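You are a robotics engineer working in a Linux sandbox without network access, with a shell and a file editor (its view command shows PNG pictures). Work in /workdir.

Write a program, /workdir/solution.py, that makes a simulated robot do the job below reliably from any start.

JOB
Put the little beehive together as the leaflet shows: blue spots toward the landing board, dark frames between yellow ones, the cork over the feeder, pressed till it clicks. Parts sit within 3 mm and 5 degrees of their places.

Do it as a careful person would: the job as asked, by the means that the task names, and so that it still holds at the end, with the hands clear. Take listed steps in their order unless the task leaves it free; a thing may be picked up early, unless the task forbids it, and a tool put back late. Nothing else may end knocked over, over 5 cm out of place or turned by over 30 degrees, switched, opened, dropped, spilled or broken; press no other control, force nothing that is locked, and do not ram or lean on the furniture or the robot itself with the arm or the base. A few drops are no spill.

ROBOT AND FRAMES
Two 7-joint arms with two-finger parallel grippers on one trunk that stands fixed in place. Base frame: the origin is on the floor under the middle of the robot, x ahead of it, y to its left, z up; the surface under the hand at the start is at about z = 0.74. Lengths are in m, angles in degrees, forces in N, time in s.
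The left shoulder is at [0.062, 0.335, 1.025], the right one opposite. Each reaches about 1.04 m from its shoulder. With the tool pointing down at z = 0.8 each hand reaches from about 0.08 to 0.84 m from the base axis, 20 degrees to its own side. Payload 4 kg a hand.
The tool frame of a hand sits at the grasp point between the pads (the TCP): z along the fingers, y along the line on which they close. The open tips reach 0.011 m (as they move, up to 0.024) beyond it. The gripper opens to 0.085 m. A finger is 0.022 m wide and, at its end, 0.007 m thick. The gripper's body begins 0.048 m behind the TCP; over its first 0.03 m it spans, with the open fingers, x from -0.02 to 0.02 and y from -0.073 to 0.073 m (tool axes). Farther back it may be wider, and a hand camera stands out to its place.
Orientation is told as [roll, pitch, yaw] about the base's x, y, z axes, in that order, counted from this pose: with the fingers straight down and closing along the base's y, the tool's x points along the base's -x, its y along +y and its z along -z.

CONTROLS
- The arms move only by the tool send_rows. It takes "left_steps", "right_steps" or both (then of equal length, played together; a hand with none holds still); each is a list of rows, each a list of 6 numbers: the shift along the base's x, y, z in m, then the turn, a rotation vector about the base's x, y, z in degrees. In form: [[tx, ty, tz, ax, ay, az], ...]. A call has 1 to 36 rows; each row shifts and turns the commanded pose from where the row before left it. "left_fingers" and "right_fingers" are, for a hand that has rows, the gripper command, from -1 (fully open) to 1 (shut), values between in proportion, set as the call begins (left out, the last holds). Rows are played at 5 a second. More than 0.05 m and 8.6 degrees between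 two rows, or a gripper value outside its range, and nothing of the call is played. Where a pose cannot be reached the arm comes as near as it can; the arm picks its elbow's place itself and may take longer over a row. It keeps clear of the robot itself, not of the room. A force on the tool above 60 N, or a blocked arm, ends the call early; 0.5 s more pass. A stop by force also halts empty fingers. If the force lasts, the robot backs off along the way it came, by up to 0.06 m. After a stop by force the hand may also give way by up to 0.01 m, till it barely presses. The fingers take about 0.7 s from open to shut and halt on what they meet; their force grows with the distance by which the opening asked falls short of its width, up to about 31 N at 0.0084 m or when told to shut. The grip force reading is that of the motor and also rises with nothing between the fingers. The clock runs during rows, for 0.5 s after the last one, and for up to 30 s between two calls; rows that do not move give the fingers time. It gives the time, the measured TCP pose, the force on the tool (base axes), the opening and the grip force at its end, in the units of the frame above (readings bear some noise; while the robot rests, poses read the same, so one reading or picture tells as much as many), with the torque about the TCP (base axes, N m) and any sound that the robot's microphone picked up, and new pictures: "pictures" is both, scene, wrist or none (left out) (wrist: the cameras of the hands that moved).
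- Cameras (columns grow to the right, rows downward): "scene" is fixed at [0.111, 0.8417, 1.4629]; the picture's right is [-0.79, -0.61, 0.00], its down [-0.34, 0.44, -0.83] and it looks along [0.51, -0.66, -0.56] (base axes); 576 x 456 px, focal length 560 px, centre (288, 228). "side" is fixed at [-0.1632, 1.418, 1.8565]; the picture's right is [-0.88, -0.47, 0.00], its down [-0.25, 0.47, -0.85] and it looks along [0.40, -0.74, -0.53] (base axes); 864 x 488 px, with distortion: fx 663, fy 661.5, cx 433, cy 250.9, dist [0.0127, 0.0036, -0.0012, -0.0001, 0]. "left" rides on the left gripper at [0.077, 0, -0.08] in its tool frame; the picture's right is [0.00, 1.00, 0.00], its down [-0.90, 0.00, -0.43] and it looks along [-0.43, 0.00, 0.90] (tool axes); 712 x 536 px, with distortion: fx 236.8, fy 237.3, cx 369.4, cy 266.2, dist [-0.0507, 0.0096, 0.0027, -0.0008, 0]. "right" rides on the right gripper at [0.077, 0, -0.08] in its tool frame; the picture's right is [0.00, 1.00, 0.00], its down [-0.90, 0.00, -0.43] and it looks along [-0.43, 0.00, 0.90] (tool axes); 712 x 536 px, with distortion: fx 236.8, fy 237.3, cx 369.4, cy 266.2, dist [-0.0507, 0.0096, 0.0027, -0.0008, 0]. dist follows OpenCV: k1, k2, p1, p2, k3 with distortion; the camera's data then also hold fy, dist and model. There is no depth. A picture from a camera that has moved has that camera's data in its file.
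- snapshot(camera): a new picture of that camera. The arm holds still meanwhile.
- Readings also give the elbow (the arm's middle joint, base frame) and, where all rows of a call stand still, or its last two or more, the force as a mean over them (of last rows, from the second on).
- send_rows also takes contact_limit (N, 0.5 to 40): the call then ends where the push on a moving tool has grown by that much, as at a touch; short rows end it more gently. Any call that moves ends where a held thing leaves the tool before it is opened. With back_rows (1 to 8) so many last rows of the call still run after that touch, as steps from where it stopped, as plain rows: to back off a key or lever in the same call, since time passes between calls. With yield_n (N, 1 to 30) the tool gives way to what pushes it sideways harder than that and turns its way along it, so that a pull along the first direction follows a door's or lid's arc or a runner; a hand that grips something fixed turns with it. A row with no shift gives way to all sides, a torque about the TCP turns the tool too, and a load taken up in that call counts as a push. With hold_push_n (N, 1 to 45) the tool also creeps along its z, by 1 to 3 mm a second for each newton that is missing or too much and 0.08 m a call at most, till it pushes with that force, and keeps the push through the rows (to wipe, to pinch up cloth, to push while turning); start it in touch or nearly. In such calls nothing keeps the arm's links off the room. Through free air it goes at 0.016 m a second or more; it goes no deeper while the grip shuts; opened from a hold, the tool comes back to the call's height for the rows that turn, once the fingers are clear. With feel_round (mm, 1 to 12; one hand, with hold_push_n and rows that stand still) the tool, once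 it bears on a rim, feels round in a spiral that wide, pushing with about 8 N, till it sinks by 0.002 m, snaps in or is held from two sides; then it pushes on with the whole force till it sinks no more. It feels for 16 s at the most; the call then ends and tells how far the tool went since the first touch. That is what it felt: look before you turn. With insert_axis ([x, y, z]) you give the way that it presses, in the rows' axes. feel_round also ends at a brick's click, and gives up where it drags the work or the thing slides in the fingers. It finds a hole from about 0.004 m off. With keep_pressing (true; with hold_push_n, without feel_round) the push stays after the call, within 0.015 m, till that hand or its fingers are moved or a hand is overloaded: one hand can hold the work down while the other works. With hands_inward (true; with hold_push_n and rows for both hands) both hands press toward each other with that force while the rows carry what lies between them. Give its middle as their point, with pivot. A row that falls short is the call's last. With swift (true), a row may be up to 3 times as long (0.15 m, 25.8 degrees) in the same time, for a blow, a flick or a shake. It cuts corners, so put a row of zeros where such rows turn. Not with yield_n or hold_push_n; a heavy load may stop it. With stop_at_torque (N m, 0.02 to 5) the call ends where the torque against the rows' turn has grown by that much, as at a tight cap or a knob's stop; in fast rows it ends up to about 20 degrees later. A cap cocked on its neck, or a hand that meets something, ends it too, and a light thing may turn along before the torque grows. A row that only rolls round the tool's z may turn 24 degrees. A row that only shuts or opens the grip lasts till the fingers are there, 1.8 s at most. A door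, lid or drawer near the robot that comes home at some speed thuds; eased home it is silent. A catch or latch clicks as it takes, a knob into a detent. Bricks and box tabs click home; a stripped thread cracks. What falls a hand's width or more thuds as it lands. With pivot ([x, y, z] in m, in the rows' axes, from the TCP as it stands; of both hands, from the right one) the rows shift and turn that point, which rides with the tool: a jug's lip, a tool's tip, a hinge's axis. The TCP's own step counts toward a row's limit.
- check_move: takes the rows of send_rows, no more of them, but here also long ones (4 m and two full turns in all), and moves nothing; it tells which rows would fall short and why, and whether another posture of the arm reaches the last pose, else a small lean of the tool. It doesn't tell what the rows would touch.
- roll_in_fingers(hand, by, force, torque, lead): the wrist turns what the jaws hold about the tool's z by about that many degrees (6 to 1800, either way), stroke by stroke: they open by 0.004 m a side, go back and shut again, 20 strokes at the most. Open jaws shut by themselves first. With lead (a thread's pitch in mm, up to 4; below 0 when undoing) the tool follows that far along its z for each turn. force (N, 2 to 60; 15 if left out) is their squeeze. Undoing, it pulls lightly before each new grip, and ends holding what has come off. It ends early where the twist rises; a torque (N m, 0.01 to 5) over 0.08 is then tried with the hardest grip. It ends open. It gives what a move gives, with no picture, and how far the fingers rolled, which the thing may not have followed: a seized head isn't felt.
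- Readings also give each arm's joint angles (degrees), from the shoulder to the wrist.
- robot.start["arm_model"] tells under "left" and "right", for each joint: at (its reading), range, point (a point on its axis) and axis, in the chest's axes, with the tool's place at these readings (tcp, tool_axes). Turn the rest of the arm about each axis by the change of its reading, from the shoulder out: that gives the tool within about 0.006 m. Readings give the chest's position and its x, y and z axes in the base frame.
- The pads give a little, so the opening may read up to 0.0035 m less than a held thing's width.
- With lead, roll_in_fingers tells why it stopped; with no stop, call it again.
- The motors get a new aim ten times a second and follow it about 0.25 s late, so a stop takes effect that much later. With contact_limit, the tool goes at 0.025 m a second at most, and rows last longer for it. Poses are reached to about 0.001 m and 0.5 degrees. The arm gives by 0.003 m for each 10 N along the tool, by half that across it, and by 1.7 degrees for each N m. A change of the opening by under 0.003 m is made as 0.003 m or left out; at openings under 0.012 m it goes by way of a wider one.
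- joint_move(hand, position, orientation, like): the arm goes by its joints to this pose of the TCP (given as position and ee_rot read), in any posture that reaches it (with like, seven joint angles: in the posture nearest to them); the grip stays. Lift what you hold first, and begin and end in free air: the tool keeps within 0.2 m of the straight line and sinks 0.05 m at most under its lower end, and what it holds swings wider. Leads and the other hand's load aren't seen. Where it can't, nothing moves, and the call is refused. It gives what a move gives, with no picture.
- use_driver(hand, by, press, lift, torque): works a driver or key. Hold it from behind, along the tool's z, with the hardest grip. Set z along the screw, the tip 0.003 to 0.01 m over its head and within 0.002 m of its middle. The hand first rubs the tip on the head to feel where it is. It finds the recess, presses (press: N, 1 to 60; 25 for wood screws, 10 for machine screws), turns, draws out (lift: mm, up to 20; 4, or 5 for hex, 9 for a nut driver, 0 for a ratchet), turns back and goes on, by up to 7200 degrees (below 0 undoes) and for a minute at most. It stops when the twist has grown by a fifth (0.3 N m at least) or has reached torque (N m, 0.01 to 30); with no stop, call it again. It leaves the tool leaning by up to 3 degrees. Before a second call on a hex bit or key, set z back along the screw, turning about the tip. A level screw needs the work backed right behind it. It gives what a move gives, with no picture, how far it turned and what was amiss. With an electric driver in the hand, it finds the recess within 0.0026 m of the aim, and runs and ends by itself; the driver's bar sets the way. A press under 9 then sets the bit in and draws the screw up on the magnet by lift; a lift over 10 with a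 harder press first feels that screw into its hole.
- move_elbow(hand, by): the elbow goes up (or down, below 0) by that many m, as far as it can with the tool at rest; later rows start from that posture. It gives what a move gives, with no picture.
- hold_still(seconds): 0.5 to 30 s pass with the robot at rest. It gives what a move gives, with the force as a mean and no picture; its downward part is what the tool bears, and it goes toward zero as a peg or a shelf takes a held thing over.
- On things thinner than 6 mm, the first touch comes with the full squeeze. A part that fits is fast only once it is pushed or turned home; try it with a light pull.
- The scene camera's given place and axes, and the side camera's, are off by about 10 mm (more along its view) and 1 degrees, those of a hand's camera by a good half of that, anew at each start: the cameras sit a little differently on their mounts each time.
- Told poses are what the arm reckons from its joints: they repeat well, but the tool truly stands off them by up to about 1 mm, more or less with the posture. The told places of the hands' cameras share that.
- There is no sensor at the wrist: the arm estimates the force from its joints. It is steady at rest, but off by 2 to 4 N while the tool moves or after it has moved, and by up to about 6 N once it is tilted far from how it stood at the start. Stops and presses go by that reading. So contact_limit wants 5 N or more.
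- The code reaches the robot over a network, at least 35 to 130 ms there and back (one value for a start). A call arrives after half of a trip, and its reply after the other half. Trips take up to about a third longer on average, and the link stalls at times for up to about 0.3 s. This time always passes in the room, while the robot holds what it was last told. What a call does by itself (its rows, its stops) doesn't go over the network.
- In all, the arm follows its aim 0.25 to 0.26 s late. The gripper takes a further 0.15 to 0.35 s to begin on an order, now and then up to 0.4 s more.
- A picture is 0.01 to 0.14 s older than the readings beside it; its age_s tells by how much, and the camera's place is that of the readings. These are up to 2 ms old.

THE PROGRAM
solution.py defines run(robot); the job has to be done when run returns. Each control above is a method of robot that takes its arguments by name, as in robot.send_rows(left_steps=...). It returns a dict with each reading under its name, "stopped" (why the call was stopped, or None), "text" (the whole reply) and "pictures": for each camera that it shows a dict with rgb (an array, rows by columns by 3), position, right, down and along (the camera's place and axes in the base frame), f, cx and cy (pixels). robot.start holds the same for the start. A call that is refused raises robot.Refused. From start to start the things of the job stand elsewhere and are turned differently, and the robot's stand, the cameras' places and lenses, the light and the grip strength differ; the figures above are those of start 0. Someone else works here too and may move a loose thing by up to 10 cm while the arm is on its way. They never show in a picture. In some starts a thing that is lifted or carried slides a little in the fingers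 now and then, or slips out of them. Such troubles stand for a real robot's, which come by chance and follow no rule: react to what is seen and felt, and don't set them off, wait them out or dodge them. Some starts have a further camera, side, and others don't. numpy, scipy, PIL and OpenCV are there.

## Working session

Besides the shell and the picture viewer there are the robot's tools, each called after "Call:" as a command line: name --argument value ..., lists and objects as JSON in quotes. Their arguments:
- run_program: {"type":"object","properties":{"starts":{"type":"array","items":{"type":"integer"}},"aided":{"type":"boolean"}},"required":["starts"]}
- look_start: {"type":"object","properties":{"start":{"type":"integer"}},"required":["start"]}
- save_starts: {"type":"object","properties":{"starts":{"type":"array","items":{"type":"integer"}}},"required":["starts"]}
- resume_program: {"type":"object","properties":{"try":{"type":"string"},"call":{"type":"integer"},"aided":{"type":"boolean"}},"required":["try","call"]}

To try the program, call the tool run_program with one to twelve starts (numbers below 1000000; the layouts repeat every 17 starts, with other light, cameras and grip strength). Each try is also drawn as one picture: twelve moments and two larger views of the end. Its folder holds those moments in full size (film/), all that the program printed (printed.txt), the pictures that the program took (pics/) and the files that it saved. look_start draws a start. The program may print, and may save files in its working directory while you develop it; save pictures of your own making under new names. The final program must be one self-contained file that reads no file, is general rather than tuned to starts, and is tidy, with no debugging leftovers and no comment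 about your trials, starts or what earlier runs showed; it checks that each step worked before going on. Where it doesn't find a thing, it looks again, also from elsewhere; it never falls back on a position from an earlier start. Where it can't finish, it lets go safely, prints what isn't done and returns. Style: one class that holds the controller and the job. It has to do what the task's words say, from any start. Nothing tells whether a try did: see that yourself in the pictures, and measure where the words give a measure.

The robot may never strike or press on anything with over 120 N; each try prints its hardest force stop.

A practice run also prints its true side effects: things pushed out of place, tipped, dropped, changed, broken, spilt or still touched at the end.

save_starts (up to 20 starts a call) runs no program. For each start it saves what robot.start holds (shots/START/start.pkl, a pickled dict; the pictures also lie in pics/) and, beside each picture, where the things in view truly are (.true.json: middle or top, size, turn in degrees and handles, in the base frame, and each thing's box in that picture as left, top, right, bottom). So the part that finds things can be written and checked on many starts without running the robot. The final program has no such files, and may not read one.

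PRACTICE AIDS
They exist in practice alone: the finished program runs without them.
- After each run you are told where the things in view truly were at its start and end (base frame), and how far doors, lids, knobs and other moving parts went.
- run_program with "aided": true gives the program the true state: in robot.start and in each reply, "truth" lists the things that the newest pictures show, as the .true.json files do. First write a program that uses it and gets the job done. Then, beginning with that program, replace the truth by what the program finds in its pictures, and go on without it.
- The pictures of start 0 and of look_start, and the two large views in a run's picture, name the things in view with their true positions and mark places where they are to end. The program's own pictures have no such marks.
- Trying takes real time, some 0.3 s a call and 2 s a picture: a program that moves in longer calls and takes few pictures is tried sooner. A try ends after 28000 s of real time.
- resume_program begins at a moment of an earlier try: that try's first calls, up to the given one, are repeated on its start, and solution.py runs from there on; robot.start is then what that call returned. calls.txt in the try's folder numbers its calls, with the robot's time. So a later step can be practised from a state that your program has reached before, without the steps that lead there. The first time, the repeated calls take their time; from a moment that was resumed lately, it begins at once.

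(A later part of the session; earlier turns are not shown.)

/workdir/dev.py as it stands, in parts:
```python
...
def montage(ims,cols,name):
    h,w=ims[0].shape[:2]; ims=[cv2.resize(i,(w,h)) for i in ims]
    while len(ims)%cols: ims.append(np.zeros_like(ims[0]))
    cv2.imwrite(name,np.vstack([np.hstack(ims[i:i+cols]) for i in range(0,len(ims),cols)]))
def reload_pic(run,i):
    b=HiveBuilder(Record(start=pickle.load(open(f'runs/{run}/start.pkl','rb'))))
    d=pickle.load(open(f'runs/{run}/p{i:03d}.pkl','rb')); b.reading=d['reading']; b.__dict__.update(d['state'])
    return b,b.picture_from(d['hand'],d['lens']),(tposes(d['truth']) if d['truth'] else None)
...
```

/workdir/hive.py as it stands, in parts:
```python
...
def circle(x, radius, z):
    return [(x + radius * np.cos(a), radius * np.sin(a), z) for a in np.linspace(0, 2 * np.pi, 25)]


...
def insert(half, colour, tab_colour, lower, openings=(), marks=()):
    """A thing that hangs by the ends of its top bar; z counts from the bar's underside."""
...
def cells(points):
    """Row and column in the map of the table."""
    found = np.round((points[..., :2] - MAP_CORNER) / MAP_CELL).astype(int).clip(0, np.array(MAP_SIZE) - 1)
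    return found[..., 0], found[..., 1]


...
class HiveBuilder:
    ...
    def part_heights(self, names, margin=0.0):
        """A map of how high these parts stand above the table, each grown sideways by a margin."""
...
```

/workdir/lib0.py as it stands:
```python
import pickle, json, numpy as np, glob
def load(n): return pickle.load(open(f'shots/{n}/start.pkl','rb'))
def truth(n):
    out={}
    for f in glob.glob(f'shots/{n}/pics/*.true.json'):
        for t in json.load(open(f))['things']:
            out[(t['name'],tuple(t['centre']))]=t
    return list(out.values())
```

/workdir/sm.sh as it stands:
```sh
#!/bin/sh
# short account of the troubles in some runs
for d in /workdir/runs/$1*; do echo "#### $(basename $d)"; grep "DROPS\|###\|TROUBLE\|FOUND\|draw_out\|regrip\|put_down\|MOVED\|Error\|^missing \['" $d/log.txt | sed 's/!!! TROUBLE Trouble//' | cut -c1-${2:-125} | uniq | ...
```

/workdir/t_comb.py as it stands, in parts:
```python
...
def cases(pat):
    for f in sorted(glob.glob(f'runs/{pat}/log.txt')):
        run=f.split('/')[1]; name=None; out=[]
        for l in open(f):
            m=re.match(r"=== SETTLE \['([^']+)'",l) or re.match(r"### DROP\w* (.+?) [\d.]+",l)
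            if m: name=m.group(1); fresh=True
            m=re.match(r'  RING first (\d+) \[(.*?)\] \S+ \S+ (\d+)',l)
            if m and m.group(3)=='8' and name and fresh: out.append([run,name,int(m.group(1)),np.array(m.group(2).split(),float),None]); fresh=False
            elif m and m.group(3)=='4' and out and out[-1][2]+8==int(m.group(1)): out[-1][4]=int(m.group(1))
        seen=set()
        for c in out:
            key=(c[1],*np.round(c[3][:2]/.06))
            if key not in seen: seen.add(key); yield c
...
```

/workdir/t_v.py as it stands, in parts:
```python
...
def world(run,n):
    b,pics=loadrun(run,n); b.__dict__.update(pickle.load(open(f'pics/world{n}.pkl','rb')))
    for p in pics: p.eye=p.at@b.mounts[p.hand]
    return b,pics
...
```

Call:
run_program --starts '[46,47,48,49]' --aided true

```text
start 46: the program ran to its end; ended at 1016 s after 436 calls; force stops 0; side effects: none; picture: runs/028_start46/film.png
truly, at the start (base frame, m): hive floor middle [0.605, 0.141, 0.756], turned -93.0 degrees; floor slide middle [0.374, 0.083, 0.752], turned -67.0 degrees; hive body middle [0.413, 0.324, 0.791], turned 93.0 degrees; honey frame middle [0.37, -0.067, 0.793], turned -90.0 degrees; brood frame middle [0.37, -0.152, 0.793], turned -90.0 degrees; brood frame middle [0.37, -0.277, 0.793], turned -90.0 degrees; honey frame middle [0.37, -0.235, 0.793], turned -90.0 degrees; queen excluder middle [0.37, -0.193, 0.794], turned -90.0 degrees; hive feeder middle [0.37, -0.109, 0.794], turned -90.0 degrees; inner cover middle [0.61, -0.161, 0.755], turned -18.0 degrees; hive roof middle [0.594, 0.427, 0.778], turned 96.0 degrees; feed cork middle [0.558, -0.351, 0.752], turned 127.0 degrees; leaflet middle [0.822, 0.425,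 0.873], turned -96.0 degrees
truly, at the end (base frame, m): hive floor middle [0.607, 0.137, 0.756], turned -93.0 degrees; floor slide middle [0.582, 0.12, 0.757], turned -93.0 degrees; hive body middle [0.606, 0.119, 0.818], turned -93.0 degrees; honey frame middle [0.605, 0.097, 0.818], turned -93.0 degrees; brood frame middle [0.607, 0.128, 0.818], turned -93.0 degrees; brood frame middle [0.608, 0.16, 0.818], turned 87.0 degrees; honey frame middle [0.61, 0.193, 0.818], turned -93.0 degrees; queen excluder middle [0.604, 0.073, 0.819], turned -93.0 degrees; hive feeder middle [0.603, 0.047, 0.819], turned -93.0 degrees; inner cover middle [0.607, 0.119, 0.879], turned -93.0 degrees; hive roof middle [0.607, 0.12, 0.9], turned 87.0 degrees; feed cork middle [0.603, 0.047, 0.882], turned 130.0 degrees
injected
injected
injected

start 47: the program ran to its end; ended at 1087 s after 466 calls; force stops 0; side effects: none; picture: runs/028_start47/film.png
truly, at the start (base frame, m): hive floor middle [0.661, 0.097, 0.756], turned -74.0 degrees; floor slide middle [0.416, 0.092, 0.752], turned -11.0 degrees; hive body middle [0.443, 0.388, 0.791], turned 32.0 degrees; honey frame middle [0.42, -0.117, 0.793], turned -90.0 degrees; brood frame middle [0.42, -0.202, 0.793], turned -90.0 degrees; brood frame middle [0.42, -0.327, 0.793], turned -90.0 degrees; honey frame middle [0.42, -0.285, 0.793], turned -90.0 degrees; queen excluder middle [0.42, -0.243, 0.794], turned -90.0 degrees; hive feeder middle [0.42, -0.159, 0.794], turned -90.0 degrees; inner cover middle [0.731, -0.199, 0.755], turned -4.0 degrees; hive roof middle [0.68, 0.443, 0.778], turned -100.0 degrees; feed cork middle [0.562, -0.276, 0.752], turned 111.0 degrees; leaflet middle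 [0.904, 0.303, 0.873], turned -94.0 degrees
truly, at the end (base frame, m): hive floor middle [0.63, 0.139, 0.756], turned -79.0 degrees; floor slide middle [0.609, 0.116, 0.757], turned -79.0 degrees; hive body middle [0.633, 0.12, 0.818], turned -79.0 degrees; honey frame middle [0.618, 0.192, 0.818], turned -78.0 degrees; brood frame middle [0.624, 0.161, 0.818], turned -79.0 degrees; brood frame middle [0.631, 0.129, 0.818], turned 101.0 degrees; honey frame middle [0.637, 0.098, 0.818], turned 101.0 degrees; queen excluder middle [0.641, 0.074, 0.819], turned -79.0 degrees; hive feeder middle [0.648, 0.05, 0.819], turned -79.0 degrees; inner cover middle [0.633, 0.119, 0.879], turned -79.0 degrees; hive roof middle [0.633, 0.12, 0.9], turned -79.0 degrees; feed cork middle [0.647, 0.049, 0.882], turned 111.0 degrees
injected
injected
injected

start 48: the program ran to its end; ended at 4560 s after 1940 calls; force stops 0; side effects: none; picture: runs/028_start48/film.png
truly, at the start (base frame, m): hive floor middle [0.633, 0.16, 0.756], turned -93.0 degrees; floor slide middle [0.454, 0.143, 0.752], turned -93.0 degrees; hive body middle [0.437, 0.366, 0.791], turned 95.0 degrees; honey frame middle [0.42, -0.017, 0.793], turned -90.0 degrees; brood frame middle [0.42, -0.102, 0.793], turned -90.0 degrees; brood frame middle [0.42, -0.227, 0.793], turned -90.0 degrees; honey frame middle [0.42, -0.185, 0.793], turned -90.0 degrees; queen excluder middle [0.42, -0.143, 0.794], turned -90.0 degrees; hive feeder middle [0.42, -0.059, 0.794], turned -90.0 degrees; inner cover middle [0.647, -0.113, 0.755], turned -69.0 degrees; hive roof middle [0.653, 0.462, 0.778], turned -68.0 degrees; feed cork middle [0.511, -0.26, 0.752], turned 174.0 degrees
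truly, at the end (base frame, m): hive floor middle [0.635, 0.16, 0.756], turned -93.0 degrees; floor slide middle [0.61, 0.144, 0.757], turned -93.0 degrees; hive body middle [0.634, 0.141, 0.818], turned -93.0 degrees; honey frame middle [0.42, -0.017, 0.793], turned -90.0 degrees; brood frame middle [0.42, -0.102, 0.793], turned -90.0 degrees; brood frame middle [0.42, -0.227, 0.793], turned -90.0 degrees; honey frame middle [0.42, -0.185, 0.793], turned -90.0 degrees; queen excluder middle [0.42, -0.143, 0.794], turned -90.0 degrees; hive feeder middle [0.881, -0.121, 0.756], turned -16.0 degrees; inner cover middle [0.647, -0.113, 0.755], turned -69.0 degrees; hive roof middle [0.653, 0.462, 0.778], turned -68.0 degrees; feed cork middle [0.511, -0.26, 0.752], turned 174.0 degrees
injected
the feeder is nowhere to be seen
the feeder is nowhere to be seen
the feeder is nowhere to be seen
the feeder is nowhere to be seen
the feeder is nowhere to be seen
the feeder is nowhere to be seen
the feeder is nowhere to be seen
the feeder is nowhere to be seen
the feeder cannot be put in its place
not done: feeder, excluder, honey frame 1, honey frame 2, brood frame 1, brood frame 2, cover, cork, roof

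start 49: the program ran to its end; ended at 3865 s after 1671 calls; force stops 0; side effects: hive brood1 on the floor; picture: runs/028_start49/film.png
truly, at the start (base frame, m): hive floor middle [0.606, 0.024, 0.756], turned -70.0 degrees; floor slide middle [0.361, 0.068, 0.752], turned -19.0 degrees; hive body middle [0.416, 0.317, 0.791], turned -79.0 degrees; honey frame middle [0.37, -0.117, 0.793], turned -90.0 degrees; brood frame middle [0.37, -0.202, 0.793], turned -90.0 degrees; brood frame middle [0.37, -0.327, 0.793], turned -90.0 degrees; honey frame middle [0.37, -0.285, 0.793], turned -90.0 degrees; queen excluder middle [0.37, -0.243, 0.794], turned -90.0 degrees; hive feeder middle [0.37, -0.159, 0.794], turned -90.0 degrees; inner cover middle [0.614, -0.238, 0.755], turned 2.0 degrees; hive roof middle [0.604, 0.358, 0.778], turned -92.0 degrees; feed cork middle [0.534, -0.408, 0.752], turned -82.0 degrees
truly, at the end (base frame, m): hive floor middle [0.616, 0.046, 0.756], turned -89.0 degrees; floor slide middle [0.592, 0.027, 0.757], turned -89.0 degrees; hive body middle [0.616, 0.028, 0.818], turned -89.0 degrees; honey frame middle [0.616, 0.007, 0.818], turned -89.0 degrees; brood frame middle [0.615, 0.071, 0.818], turned -89.0 degrees; brood frame middle [0.298, -0.247, 0.01], turned -109.0 degrees; honey frame middle [0.615, 0.102, 0.818], turned -89.0 degrees; queen excluder middle [0.617, -0.018, 0.819], turned 91.0 degrees; hive feeder middle [0.617, -0.044, 0.819], turned -89.0 degrees; inner cover middle [0.614, -0.238, 0.755], turned 2.0 degrees; hive roof middle [0.604, 0.358, 0.778], turned -92.0 degrees; feed cork middle [0.534, -0.408, 0.752], turned -82.0 degrees
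injected
the honey frame 2 left the fingers
the brood frame 2 left the fingers
the brood frame 2 does not come upright
the brood frame 2 does not come upright
/workdir/devrun.py:60: UserWarning: Gimbal lock detected. Setting third angle to zero since it is not possible to uniquely determine all angles.
  log('== lift',name,hand,'cost %.1f w %.0f'%(grip.cost,grip.width*1e3),nums(grip.at),'lean %.0f'%tilt(s.poses[name]@grip.at)); super().lift(name,hand,grip)
/workdir/devrun.py:57: UserWarning: Gimbal lock detected. Setting third angle to zero since it is not possible to uniquely determine all angles.
  def put_down(s,place): log('== put_down',nums(place)); super().put_down(place)
the brood frame 2 left the fingers
the brood frame 2 is nowhere to be seen
the brood frame 2 is nowhere to be seen
the brood frame 2 is nowhere to be seen
the brood frame 2 is nowhere to be seen
the brood frame 2 is nowhere to be seen
the brood frame 2 cannot be put in its place
not done: brood frame 2, cover, cork, roof
```

```bash
cd /workdir && ./sm.sh 028
```

```text
#### 028_start46
DROPS {'body': 0.7, 'brood frame 1': 0.4, 'cork': 0.8}
### INJECTED DROP body 0.7
('injected')
  FOUND body met 0.71 s 0.63 [620.4 291.2 793.5 | -25.0 0.1 168.1] tilt 25 true tilt 25 err [11.8 -3.  -0.8]
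== put_down [600.0 -360.0 739.7 | 0.0 0.0 -15.0]
### INJECTED DROP brood frame 1 0.4
('injected')
  FOUND brood frame 1 met 0.78 s 0.24 [636.2 -8.7 762.3 | 179.9 12.6 87.7] tilt 167 true tilt 169 err [-0.6  1.3 -0.3]
== draw_out brood frame 1
  FOUND brood frame 1 met 0.75 s 0.48 [696.4 -75.3 749.5 | 168.5 89.4 65.2] tilt 91 true tilt 90 err [ 0.7  0.  -0.2]
== put_down [720.0 -320.0 807.7 | 0.0 0.0 105.0]
### INJECTED DROP cork 0.8
('injected')
  FOUND cork met 0.79 s 0.52 [462.1 64.2 738.2 | 0.1 0.4 -114.5] tilt 0 true tilt 0 err [ 0.1  0.1 -2.1]
#### 028_start47
DROPS {'honey frame 2': 0.85, 'cover': 0.5, 'roof': 0.5}
### INJECTED DROP honey frame 2 0.85
('injected')
  FOUND honey frame 2 met 0.64 s 0.45 [616.4 162.5 815.4 | 79.0 49.3 179.6] tilt 83 true tilt 83 err [-0.4 -0.1 -1.4]
== put_down [468.5 59.9 796.9 | 90.0 0.0 -150.0]
  FOUND honey frame 2 met 0.70 s 0.47 [471.8 55.4 795.8 | 80.9 -0.7 -145.6] tilt 81 true tilt 81 err [-0.4 -1.3 -0.9]
== put_down [460.0 60.0 807.9 | 0.0 0.0 -165.0]
### INJECTED DROP cover 0.5
('injected')
  FOUND cover met 0.86 s 0.25 [789.1 -48.0 750.3 | 0.4 6.5 -37.2] tilt 7 true tilt 6 err [ 0.4 -0.1  0.2]
== put_down [780.0 -100.0 739.9 | 0.0 0.0 -15.0]
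### INJECTED DROP roof 0.5
('injected')
  FOUND roof met 0.75 s 0.58 [605.0 285.1 810.8 | -0.2 38.3 96.9] tilt 38 true tilt 38 err [-0.9 -0.8 -0.7]
== put_down [420.0 160.0 739.9 | 0.0 0.0 90.0]
#### 028_start48
DROPS {'feeder': 0.3, 'honey frame 1': 0.6, 'cork': 0.5}
### INJECTED DROP feeder 0.3
('injected')
('the feeder is nowhere to be seen')
  FOUND feeder met 0.36 s 0.32 [683.3 184.3 870.0 | -179.3 9.9 176.9] tilt 170 true tilt 90 err [-201.4  305.8  135.6]
('the feeder is nowhere to be seen')
  FOUND feeder met 0.41 s 0.32 [581.9 141.8 767.0 | -135.9 -85.9 45.9] tilt 93 true tilt 90 err [-299.1  240.9   12.2]
('the feeder is nowhere to be seen')
  FOUND feeder met 0.46 s 0.37 [732.3 -125.7 740.7 | -172.9 -77.5 -166.6] tilt 102 true tilt 90 err [-128.6    2.9  -10.6]
  FOUND feeder met 0.00 s 0.05 [513.3 -4.9 952.2 | 2.3 1.3 82.0] tilt 3 true tilt 90 err [-368.6  115.8  174.2]
('the feeder is nowhere to be seen')
not done: feeder, excluder, honey frame 1, honey frame 2, brood frame 1, brood frame 2, cover, cork, roof
#### 028_start49
DROPS {'excluder': 0.7, 'brood frame 2': 0.55, 'cover': 0.8}
### INJECTED DROP excluder 0.7
('injected')
  FOUND excluder met 0.69 s 0.51 [555.9 -3.7 874.9 | -3.1 -86.5 -86.0] tilt 87 true tilt 87 err [ 0.2 -0.7 -0.4]
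== put_down [370.4 -243.2 815.8 | 0.0 0.0 -89.8]
('the honey frame 2 left the fingers')
  FOUND honey frame 2 met 0.77 s 0.49 [368.4 -124.1 815.8 | -0.0 0.2 -84.5] tilt 0 true tilt 0 err [-0.6  0.  -0.2]
('the brood frame 2 left the fingers')
  FOUND brood frame 2 met 0.68 s 0.38 [370.0 -180.4 750.1 | 80.7 -89.5 -86.6] tilt 90 true tilt 90 err [0.9 0.2 0.1]
== draw_out brood frame 2
  FOUND brood frame 2 met 0.69 s 0.42 [340.5 -209.1 748.8 | -4.3 -88.7 -2.2] tilt 89 true tilt 90 err [-0.6  0.3 -1.7]
== draw_out brood frame 2
  FOUND brood frame 2 met 0.72 s 0.42 [350.7 -201.5 749.1 | -17.3 88.8 156.2] tilt 89 true tilt 90 err [-0.4 -0.  -1.3]
== draw_out brood frame 2
  FOUND brood frame 2 met 0.72 s 0.43 [341.0 -194.0 749.1 | 4.8 -88.6 -8.9] tilt 89 true tilt 90 err [-0.   0.3 -1.4]
== draw_out brood frame 2
  FOUND brood frame 2 met 0.73 s 0.45 [348.7 -187.7 749.6 | 4.4 -88.8 -8.4] tilt 89 true tilt 90 err [-0.4  0.7 -0.8]
== draw_out brood frame 2
  FOUND brood frame 2 met 0.75 s 0.42 [340.4 -161.1 749.5 | -11.0 88.7 164.9] tilt 89 true tilt 90 err [-0.6  0.3 -0.9]
== draw_out brood frame 2
('the brood frame 2 does not come upright')
  FOUND brood frame 2 met 0.69 s 0.43 [349.1 -172.4 749.0 | -11.5 89.2 167.5] tilt 89 true tilt 90 err [ 0.1  0.2 -1.3]
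== draw_out brood frame 2
  FOUND brood frame 2 met 0.75 s 0.43 [341.5 -164.9 749.6 | -11.4 88.5 167.1] tilt 89 true tilt 90 err [-0.5  0.5 -0.9]
== draw_out brood frame 2
  FOUND brood frame 2 met 0.68 s 0.43 [350.4 -175.6 749.6 | 12.5 -89.0 -12.6] tilt 89 true tilt 90 err [ 0.4 -0.7 -0.9]
== draw_out brood frame 2
  FOUND brood frame 2 met 0.75 s 0.42 [340.4 -164.9 749.5 | 7.3 -88.5 -7.6] tilt 89 true tilt 90 err [-0.6 -0.1 -1.1]
== draw_out brood frame 2
  FOUND brood frame 2 met 0.63 s 0.43 [351.5 -177.3 749.2 | 8.2 -89.3 -8.4] tilt 89 true tilt 90 err [ 0.5 -0.4 -1.1]
not done: brood frame 2, cover, cork, roof
```

```bash
cd /workdir && grep -n "RING first\|=== UPRIGHT\|=== SETTLE\|== lift\|left the" runs/028_start49/log.txt | sed -n 14,30p | cut -c1-120; grep "RING first" runs/028_start48/log.txt | head -16 | cut -c1-60 | tr '\n' ';'; python3 - <<'EOF'
import sys,re; sys.path.insert(0,'/workdir')
from dev import *
L=open('runs/028_start49/log.txt').read(); k=L.index("brood frame 2 left"); r=[int(x) for x in re.findall(r'RING first (\d+)',L[k:])]
L2=open('runs/028_start48/log.txt').read(); r2=[int(x) for x in re.findall(r'RING first (\d+)',L2)]
ims=[]
for run,i in (('028_start49',r[0]),('028_start49',r[1]+1),('028_start49',r[3]),('028_start48',r2[0])):
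    b,p,T=reload_pic(run,i); ims.append(np.ascontiguousarray((255*(p.lens['rgb'][::-1,::-1,::-1]/255.)**.8).astype(np.uint8)))
montage(ims,2,'/workdir/v.png')
EOF
```

```text
282:!!! TROUBLE Trouble('the honey frame 2 left the fingers')
284:=== SETTLE ['honey frame 2']  (call 221)
285:  RING first 65 [ 0.3692 -0.116   0.8378] 1.0628135509311831 0.055 8
302:  RING first 73 [ 0.3685 -0.124   0.7932] 0.9883108873541031 0.06 4
316:== lift honey frame 2 left cost 0.4 w 8 [0.0 5.8 35.9 | 0.0 14.0 90.0] lean 14
340:== lift brood frame 1 left cost 0.0 w 8 [0.0 0.0 33.9 | 0.0 0.0 90.0] lean 0
365:== lift brood frame 2 right cost 1.5 w 8 [-0.0 -10.9 36.3 | 0.0 -27.0 90.0] lean 27
371:  send r 26 None  [438.8 -233.1 994.8 | 0.0 -27.0 -133.4] F [-1.8, 0.0, 3.5] g 0.0 J [8, 34, -26, 78, 21, 97, 11] st
372:!!! TROUBLE Trouble('the brood frame 2 left the fingers')
374:=== SETTLE ['brood frame 2']  (call 293)
375:  RING first 89 [ 0.4313 -0.241   0.8158] 1.0408135659515536 0.055 8
392:  RING first 97 [ 0.3923 -0.1824  0.7499] 0.9100836906964017 0.06 4
402:=== UPRIGHT brood frame 2  (call 317)
410:  RING first 101 [ 0.3629 -0.2128  0.8158] 1.0408135659515536 0.055 8
427:  RING first 109 [ 0.3639 -0.2118  0.7493] 0.9094573647098881 0.06 4
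437:=== UPRIGHT brood frame 2  (call 347)
444:  RING first 113 [ 0.3734 -0.2017  0.8158] 1.0408135659515536 0.055 8
  RING first 26 [ 0.514  -0.001   0.8697] 1.094726281991829 ;  RING first 34 [ 0.664  -0.001   0.8697] 1.094726281991829 ;  RING first 42 [0.589  0.1289 0.8697] 1.094726281991829 0.0;  RING first 50 [0.439  0.1289 0.8697] 1.094726281991829 0.0;  RING first 58 [ 0.364  -0.001   0.8377] 1.0627262767466203;  RING first 66 [ 0.439  -0.1309  0.8377] 1.0627262767466203;  RING first 74 [ 0.589  -0.1309  0.8242] 1.0492262717398302;  RING first 82 [ 0.844  -0.001   0.7667] 1.019726292720665 ;  RING first 90 [0.7668 0.2111 0.8697] 1.094726281991829 0.0;  RING first 98 [0.5713 0.324  0.8697] 1.094726281991829 0.0;  RING first 106 [0.349  0.2848 0.7397] 1.019726292720665 0.;  RING first 114 [ 0.349  -0.2868  0.8377] 1.062726276746620;  RING first 122 [ 0.5713 -0.326   0.8242] 1.049226271739830;  RING first 130 [ 0.7668 -0.2131  0.7697] 1.019726292720665;  RING first 138 [ 0.514  -0.001   0.8697] 1.094726281991829;  RING first 146 [ 0.664  -0.001   0.8697] 1.094726281991829;
```

View /workdir/v.png

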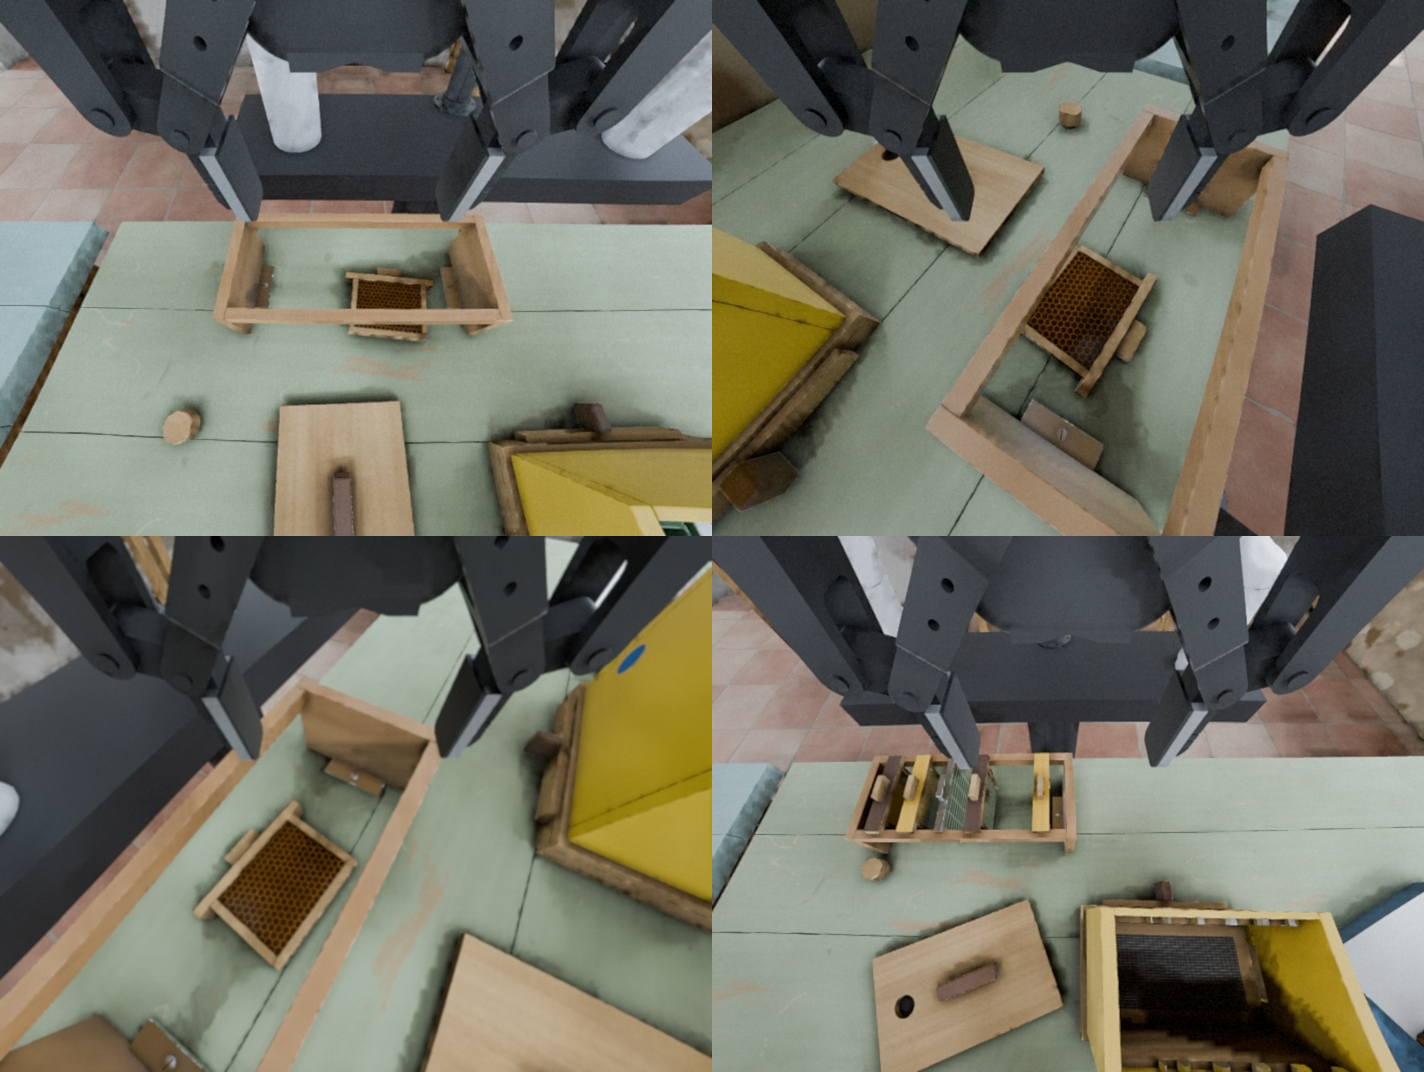

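```bash
cd /workdir && python3 - <<'EOF'
import sys,re; sys.path.insert(0,'/workdir')
from dev import *
ims=[]
for run,i in (('028_start48',82),('028_start48',130)):
    b,p,T=reload_pic(run,i); ims.append(np.ascontiguousarray((255*(p.lens['rgb'][::-1,::-1,::-1]/255.)**.8).astype(np.uint8)))
for run in ('028_start48','028_start49'):
    W=pickle.load(open(f'runs/{run}/world.pkl','rb')); b.poses=W['poses']; b.table=W['table']
    m=np.dstack([W['bare_table']*150]*3).astype(np.uint8); m[b.part_heights(b.poses)>0]=(0,200,255)
    cv2.circle(m,tuple(int(v) for v in cells(np.array([.881,-.121]))[::-1]),8,(0,0,255),-1)
    for x in np.arange(.2,1.1,.1): cv2.line(m,(0,int(cells(np.array([x,0]))[0])),(20,int(cells(np.array([x,0]))[0])),(255,255,255))
    ims.append(np.ascontiguousarray(m[::-1,::-1]))
montage(ims,2,'/workdir/v.png')
EOF
awk '/INJECTED/{p=NR} p&&NR<p+4' runs/028_start48/log.txt | cut -c1-170; grep -B4 "INJECTED" runs/028_start48/log.txt | cut -c1-170
```

```text
### INJECTED DROP feeder 0.3
  send l 4 0.0119  [513.9 -0.9 990.1 | 0.1 0.1 178.9] F [-1.2, 0.2, -0.1] g 0.0119 J [27, 38, -19, 64, 12, 79, -43]  
!!! TROUBLE Trouble('injected')
  send l 7 None  [513.4 -1.5 1040.5 | 0.1 0.2 178.9] F [-0.4, -0.8, -0.7] g 0.0119 J [27, 38, -21, 56, 12, 88, -43]  
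  send l 3 0  [420.2 -59.4 849.4 | -0.1 0.2 179.7] F [-0.8, 0.2, -0.1] g 0.0079 J [36, 43, -19, 84, 16, 56, -59]  
PIC 25 left [420.2 -59.4 849.4 | -0.1 0.2 179.7] t 190.8
  send l 9 None  [419.9 -58.6 929.9 | 0.0 0.2 -179.8] F [-0.9, -0.4, -1.8] g 0.0079 J [36, 37, -20, 79, 13, 67, -57]  
  send l 7 None  [451.2 -39.2 989.6 | 0.1 0.0 179.8] F [-1.8, 0.3, -1.8] g 0.0079 J [33, 35, -20, 70, 12, 77, -51]  
### INJECTED DROP feeder 0.3
```

View /workdir/v.png

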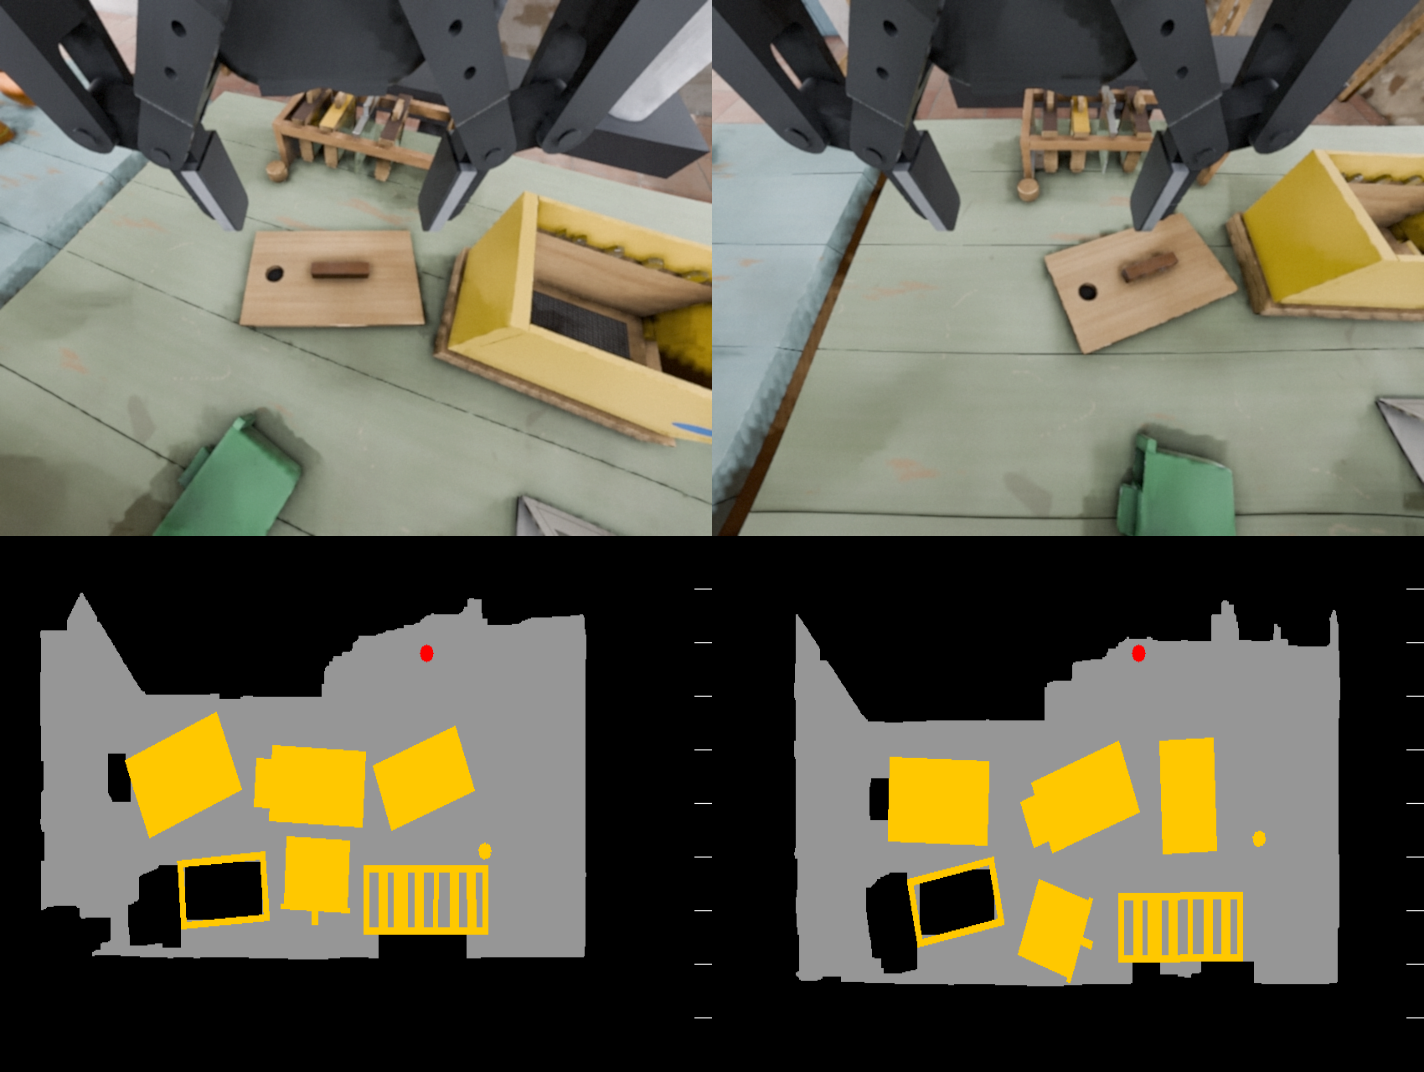

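```bash
cd /workdir; ls; wc -l src/*.py; cat build.sh; cat ed.py
```

```text
__pycache__
build.sh
clouds.pkl
dev.py
devrun.py
e1.py
e2.py
e3.py
e4.py
e5.py
e6.py
e7.py
ed.py
fits.pkl
hive.py
inj.json
inj_count
kin.py
kit.py
lay.py
layouts.txt
lg.sh
lib0.py
m1.py
m2.pkl
m2.py
m3.py
m4.py
m5.pkl
m5.py
meas.py
o1.txt
o2.txt
pics
res.json
runs
sheet.py
shots
sm.sh
sol_drop.py
sol_full.py
sol_inj.py
sol_res.py
solution.py
src
src_bak1
src_bak2
start0
t3.py
t4.py
t5.py
t6.py
t7.py
t8.py
t9.py
t_bias.py
t_blue.py
t_chk.py
t_col.py
t_col2.py
t_comb.py
t_drag.py
t_drag2.py
t_fake.py
t_find.py
t_g.py
t_held.py
t_lay.py
t_plan.py
t_res.py
t_resc.py
t_ring.py
t_room.py
t_slides.py
t_st.py
t_st2.py
t_study.py
t_tr.py
t_v.py
t_why.py
t_z.py
v.png
   355 src/a_head.py
   469 src/b_vision.py
   150 src/c_move.py
   113 src/d_look.py
   204 src/e_handle.py
    74 src/f_room.py
   312 src/g_lost.py
   220 src/h_job.py
     4 src/z_tail.py
  1901 total
#!/bin/sh
cd /workdir; cat src/[a-z]_*.py > hive.py
def sub(f,a,b,n=1):
    f='src/'+f if not f.startswith(('/','dev','t_')) else f
    s=open(f).read(); assert s.count(a)==n,(f,a,s.count(a)); open(f,'w').write(s.replace(a,b))
def block(f,start,end,new):
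    f='src/'+f; s=open(f).read(); a=s.index(start); b=s.index(end,a+1) if end else len(s); open(f,'w').write(s[:a]+new+s[b:])
```

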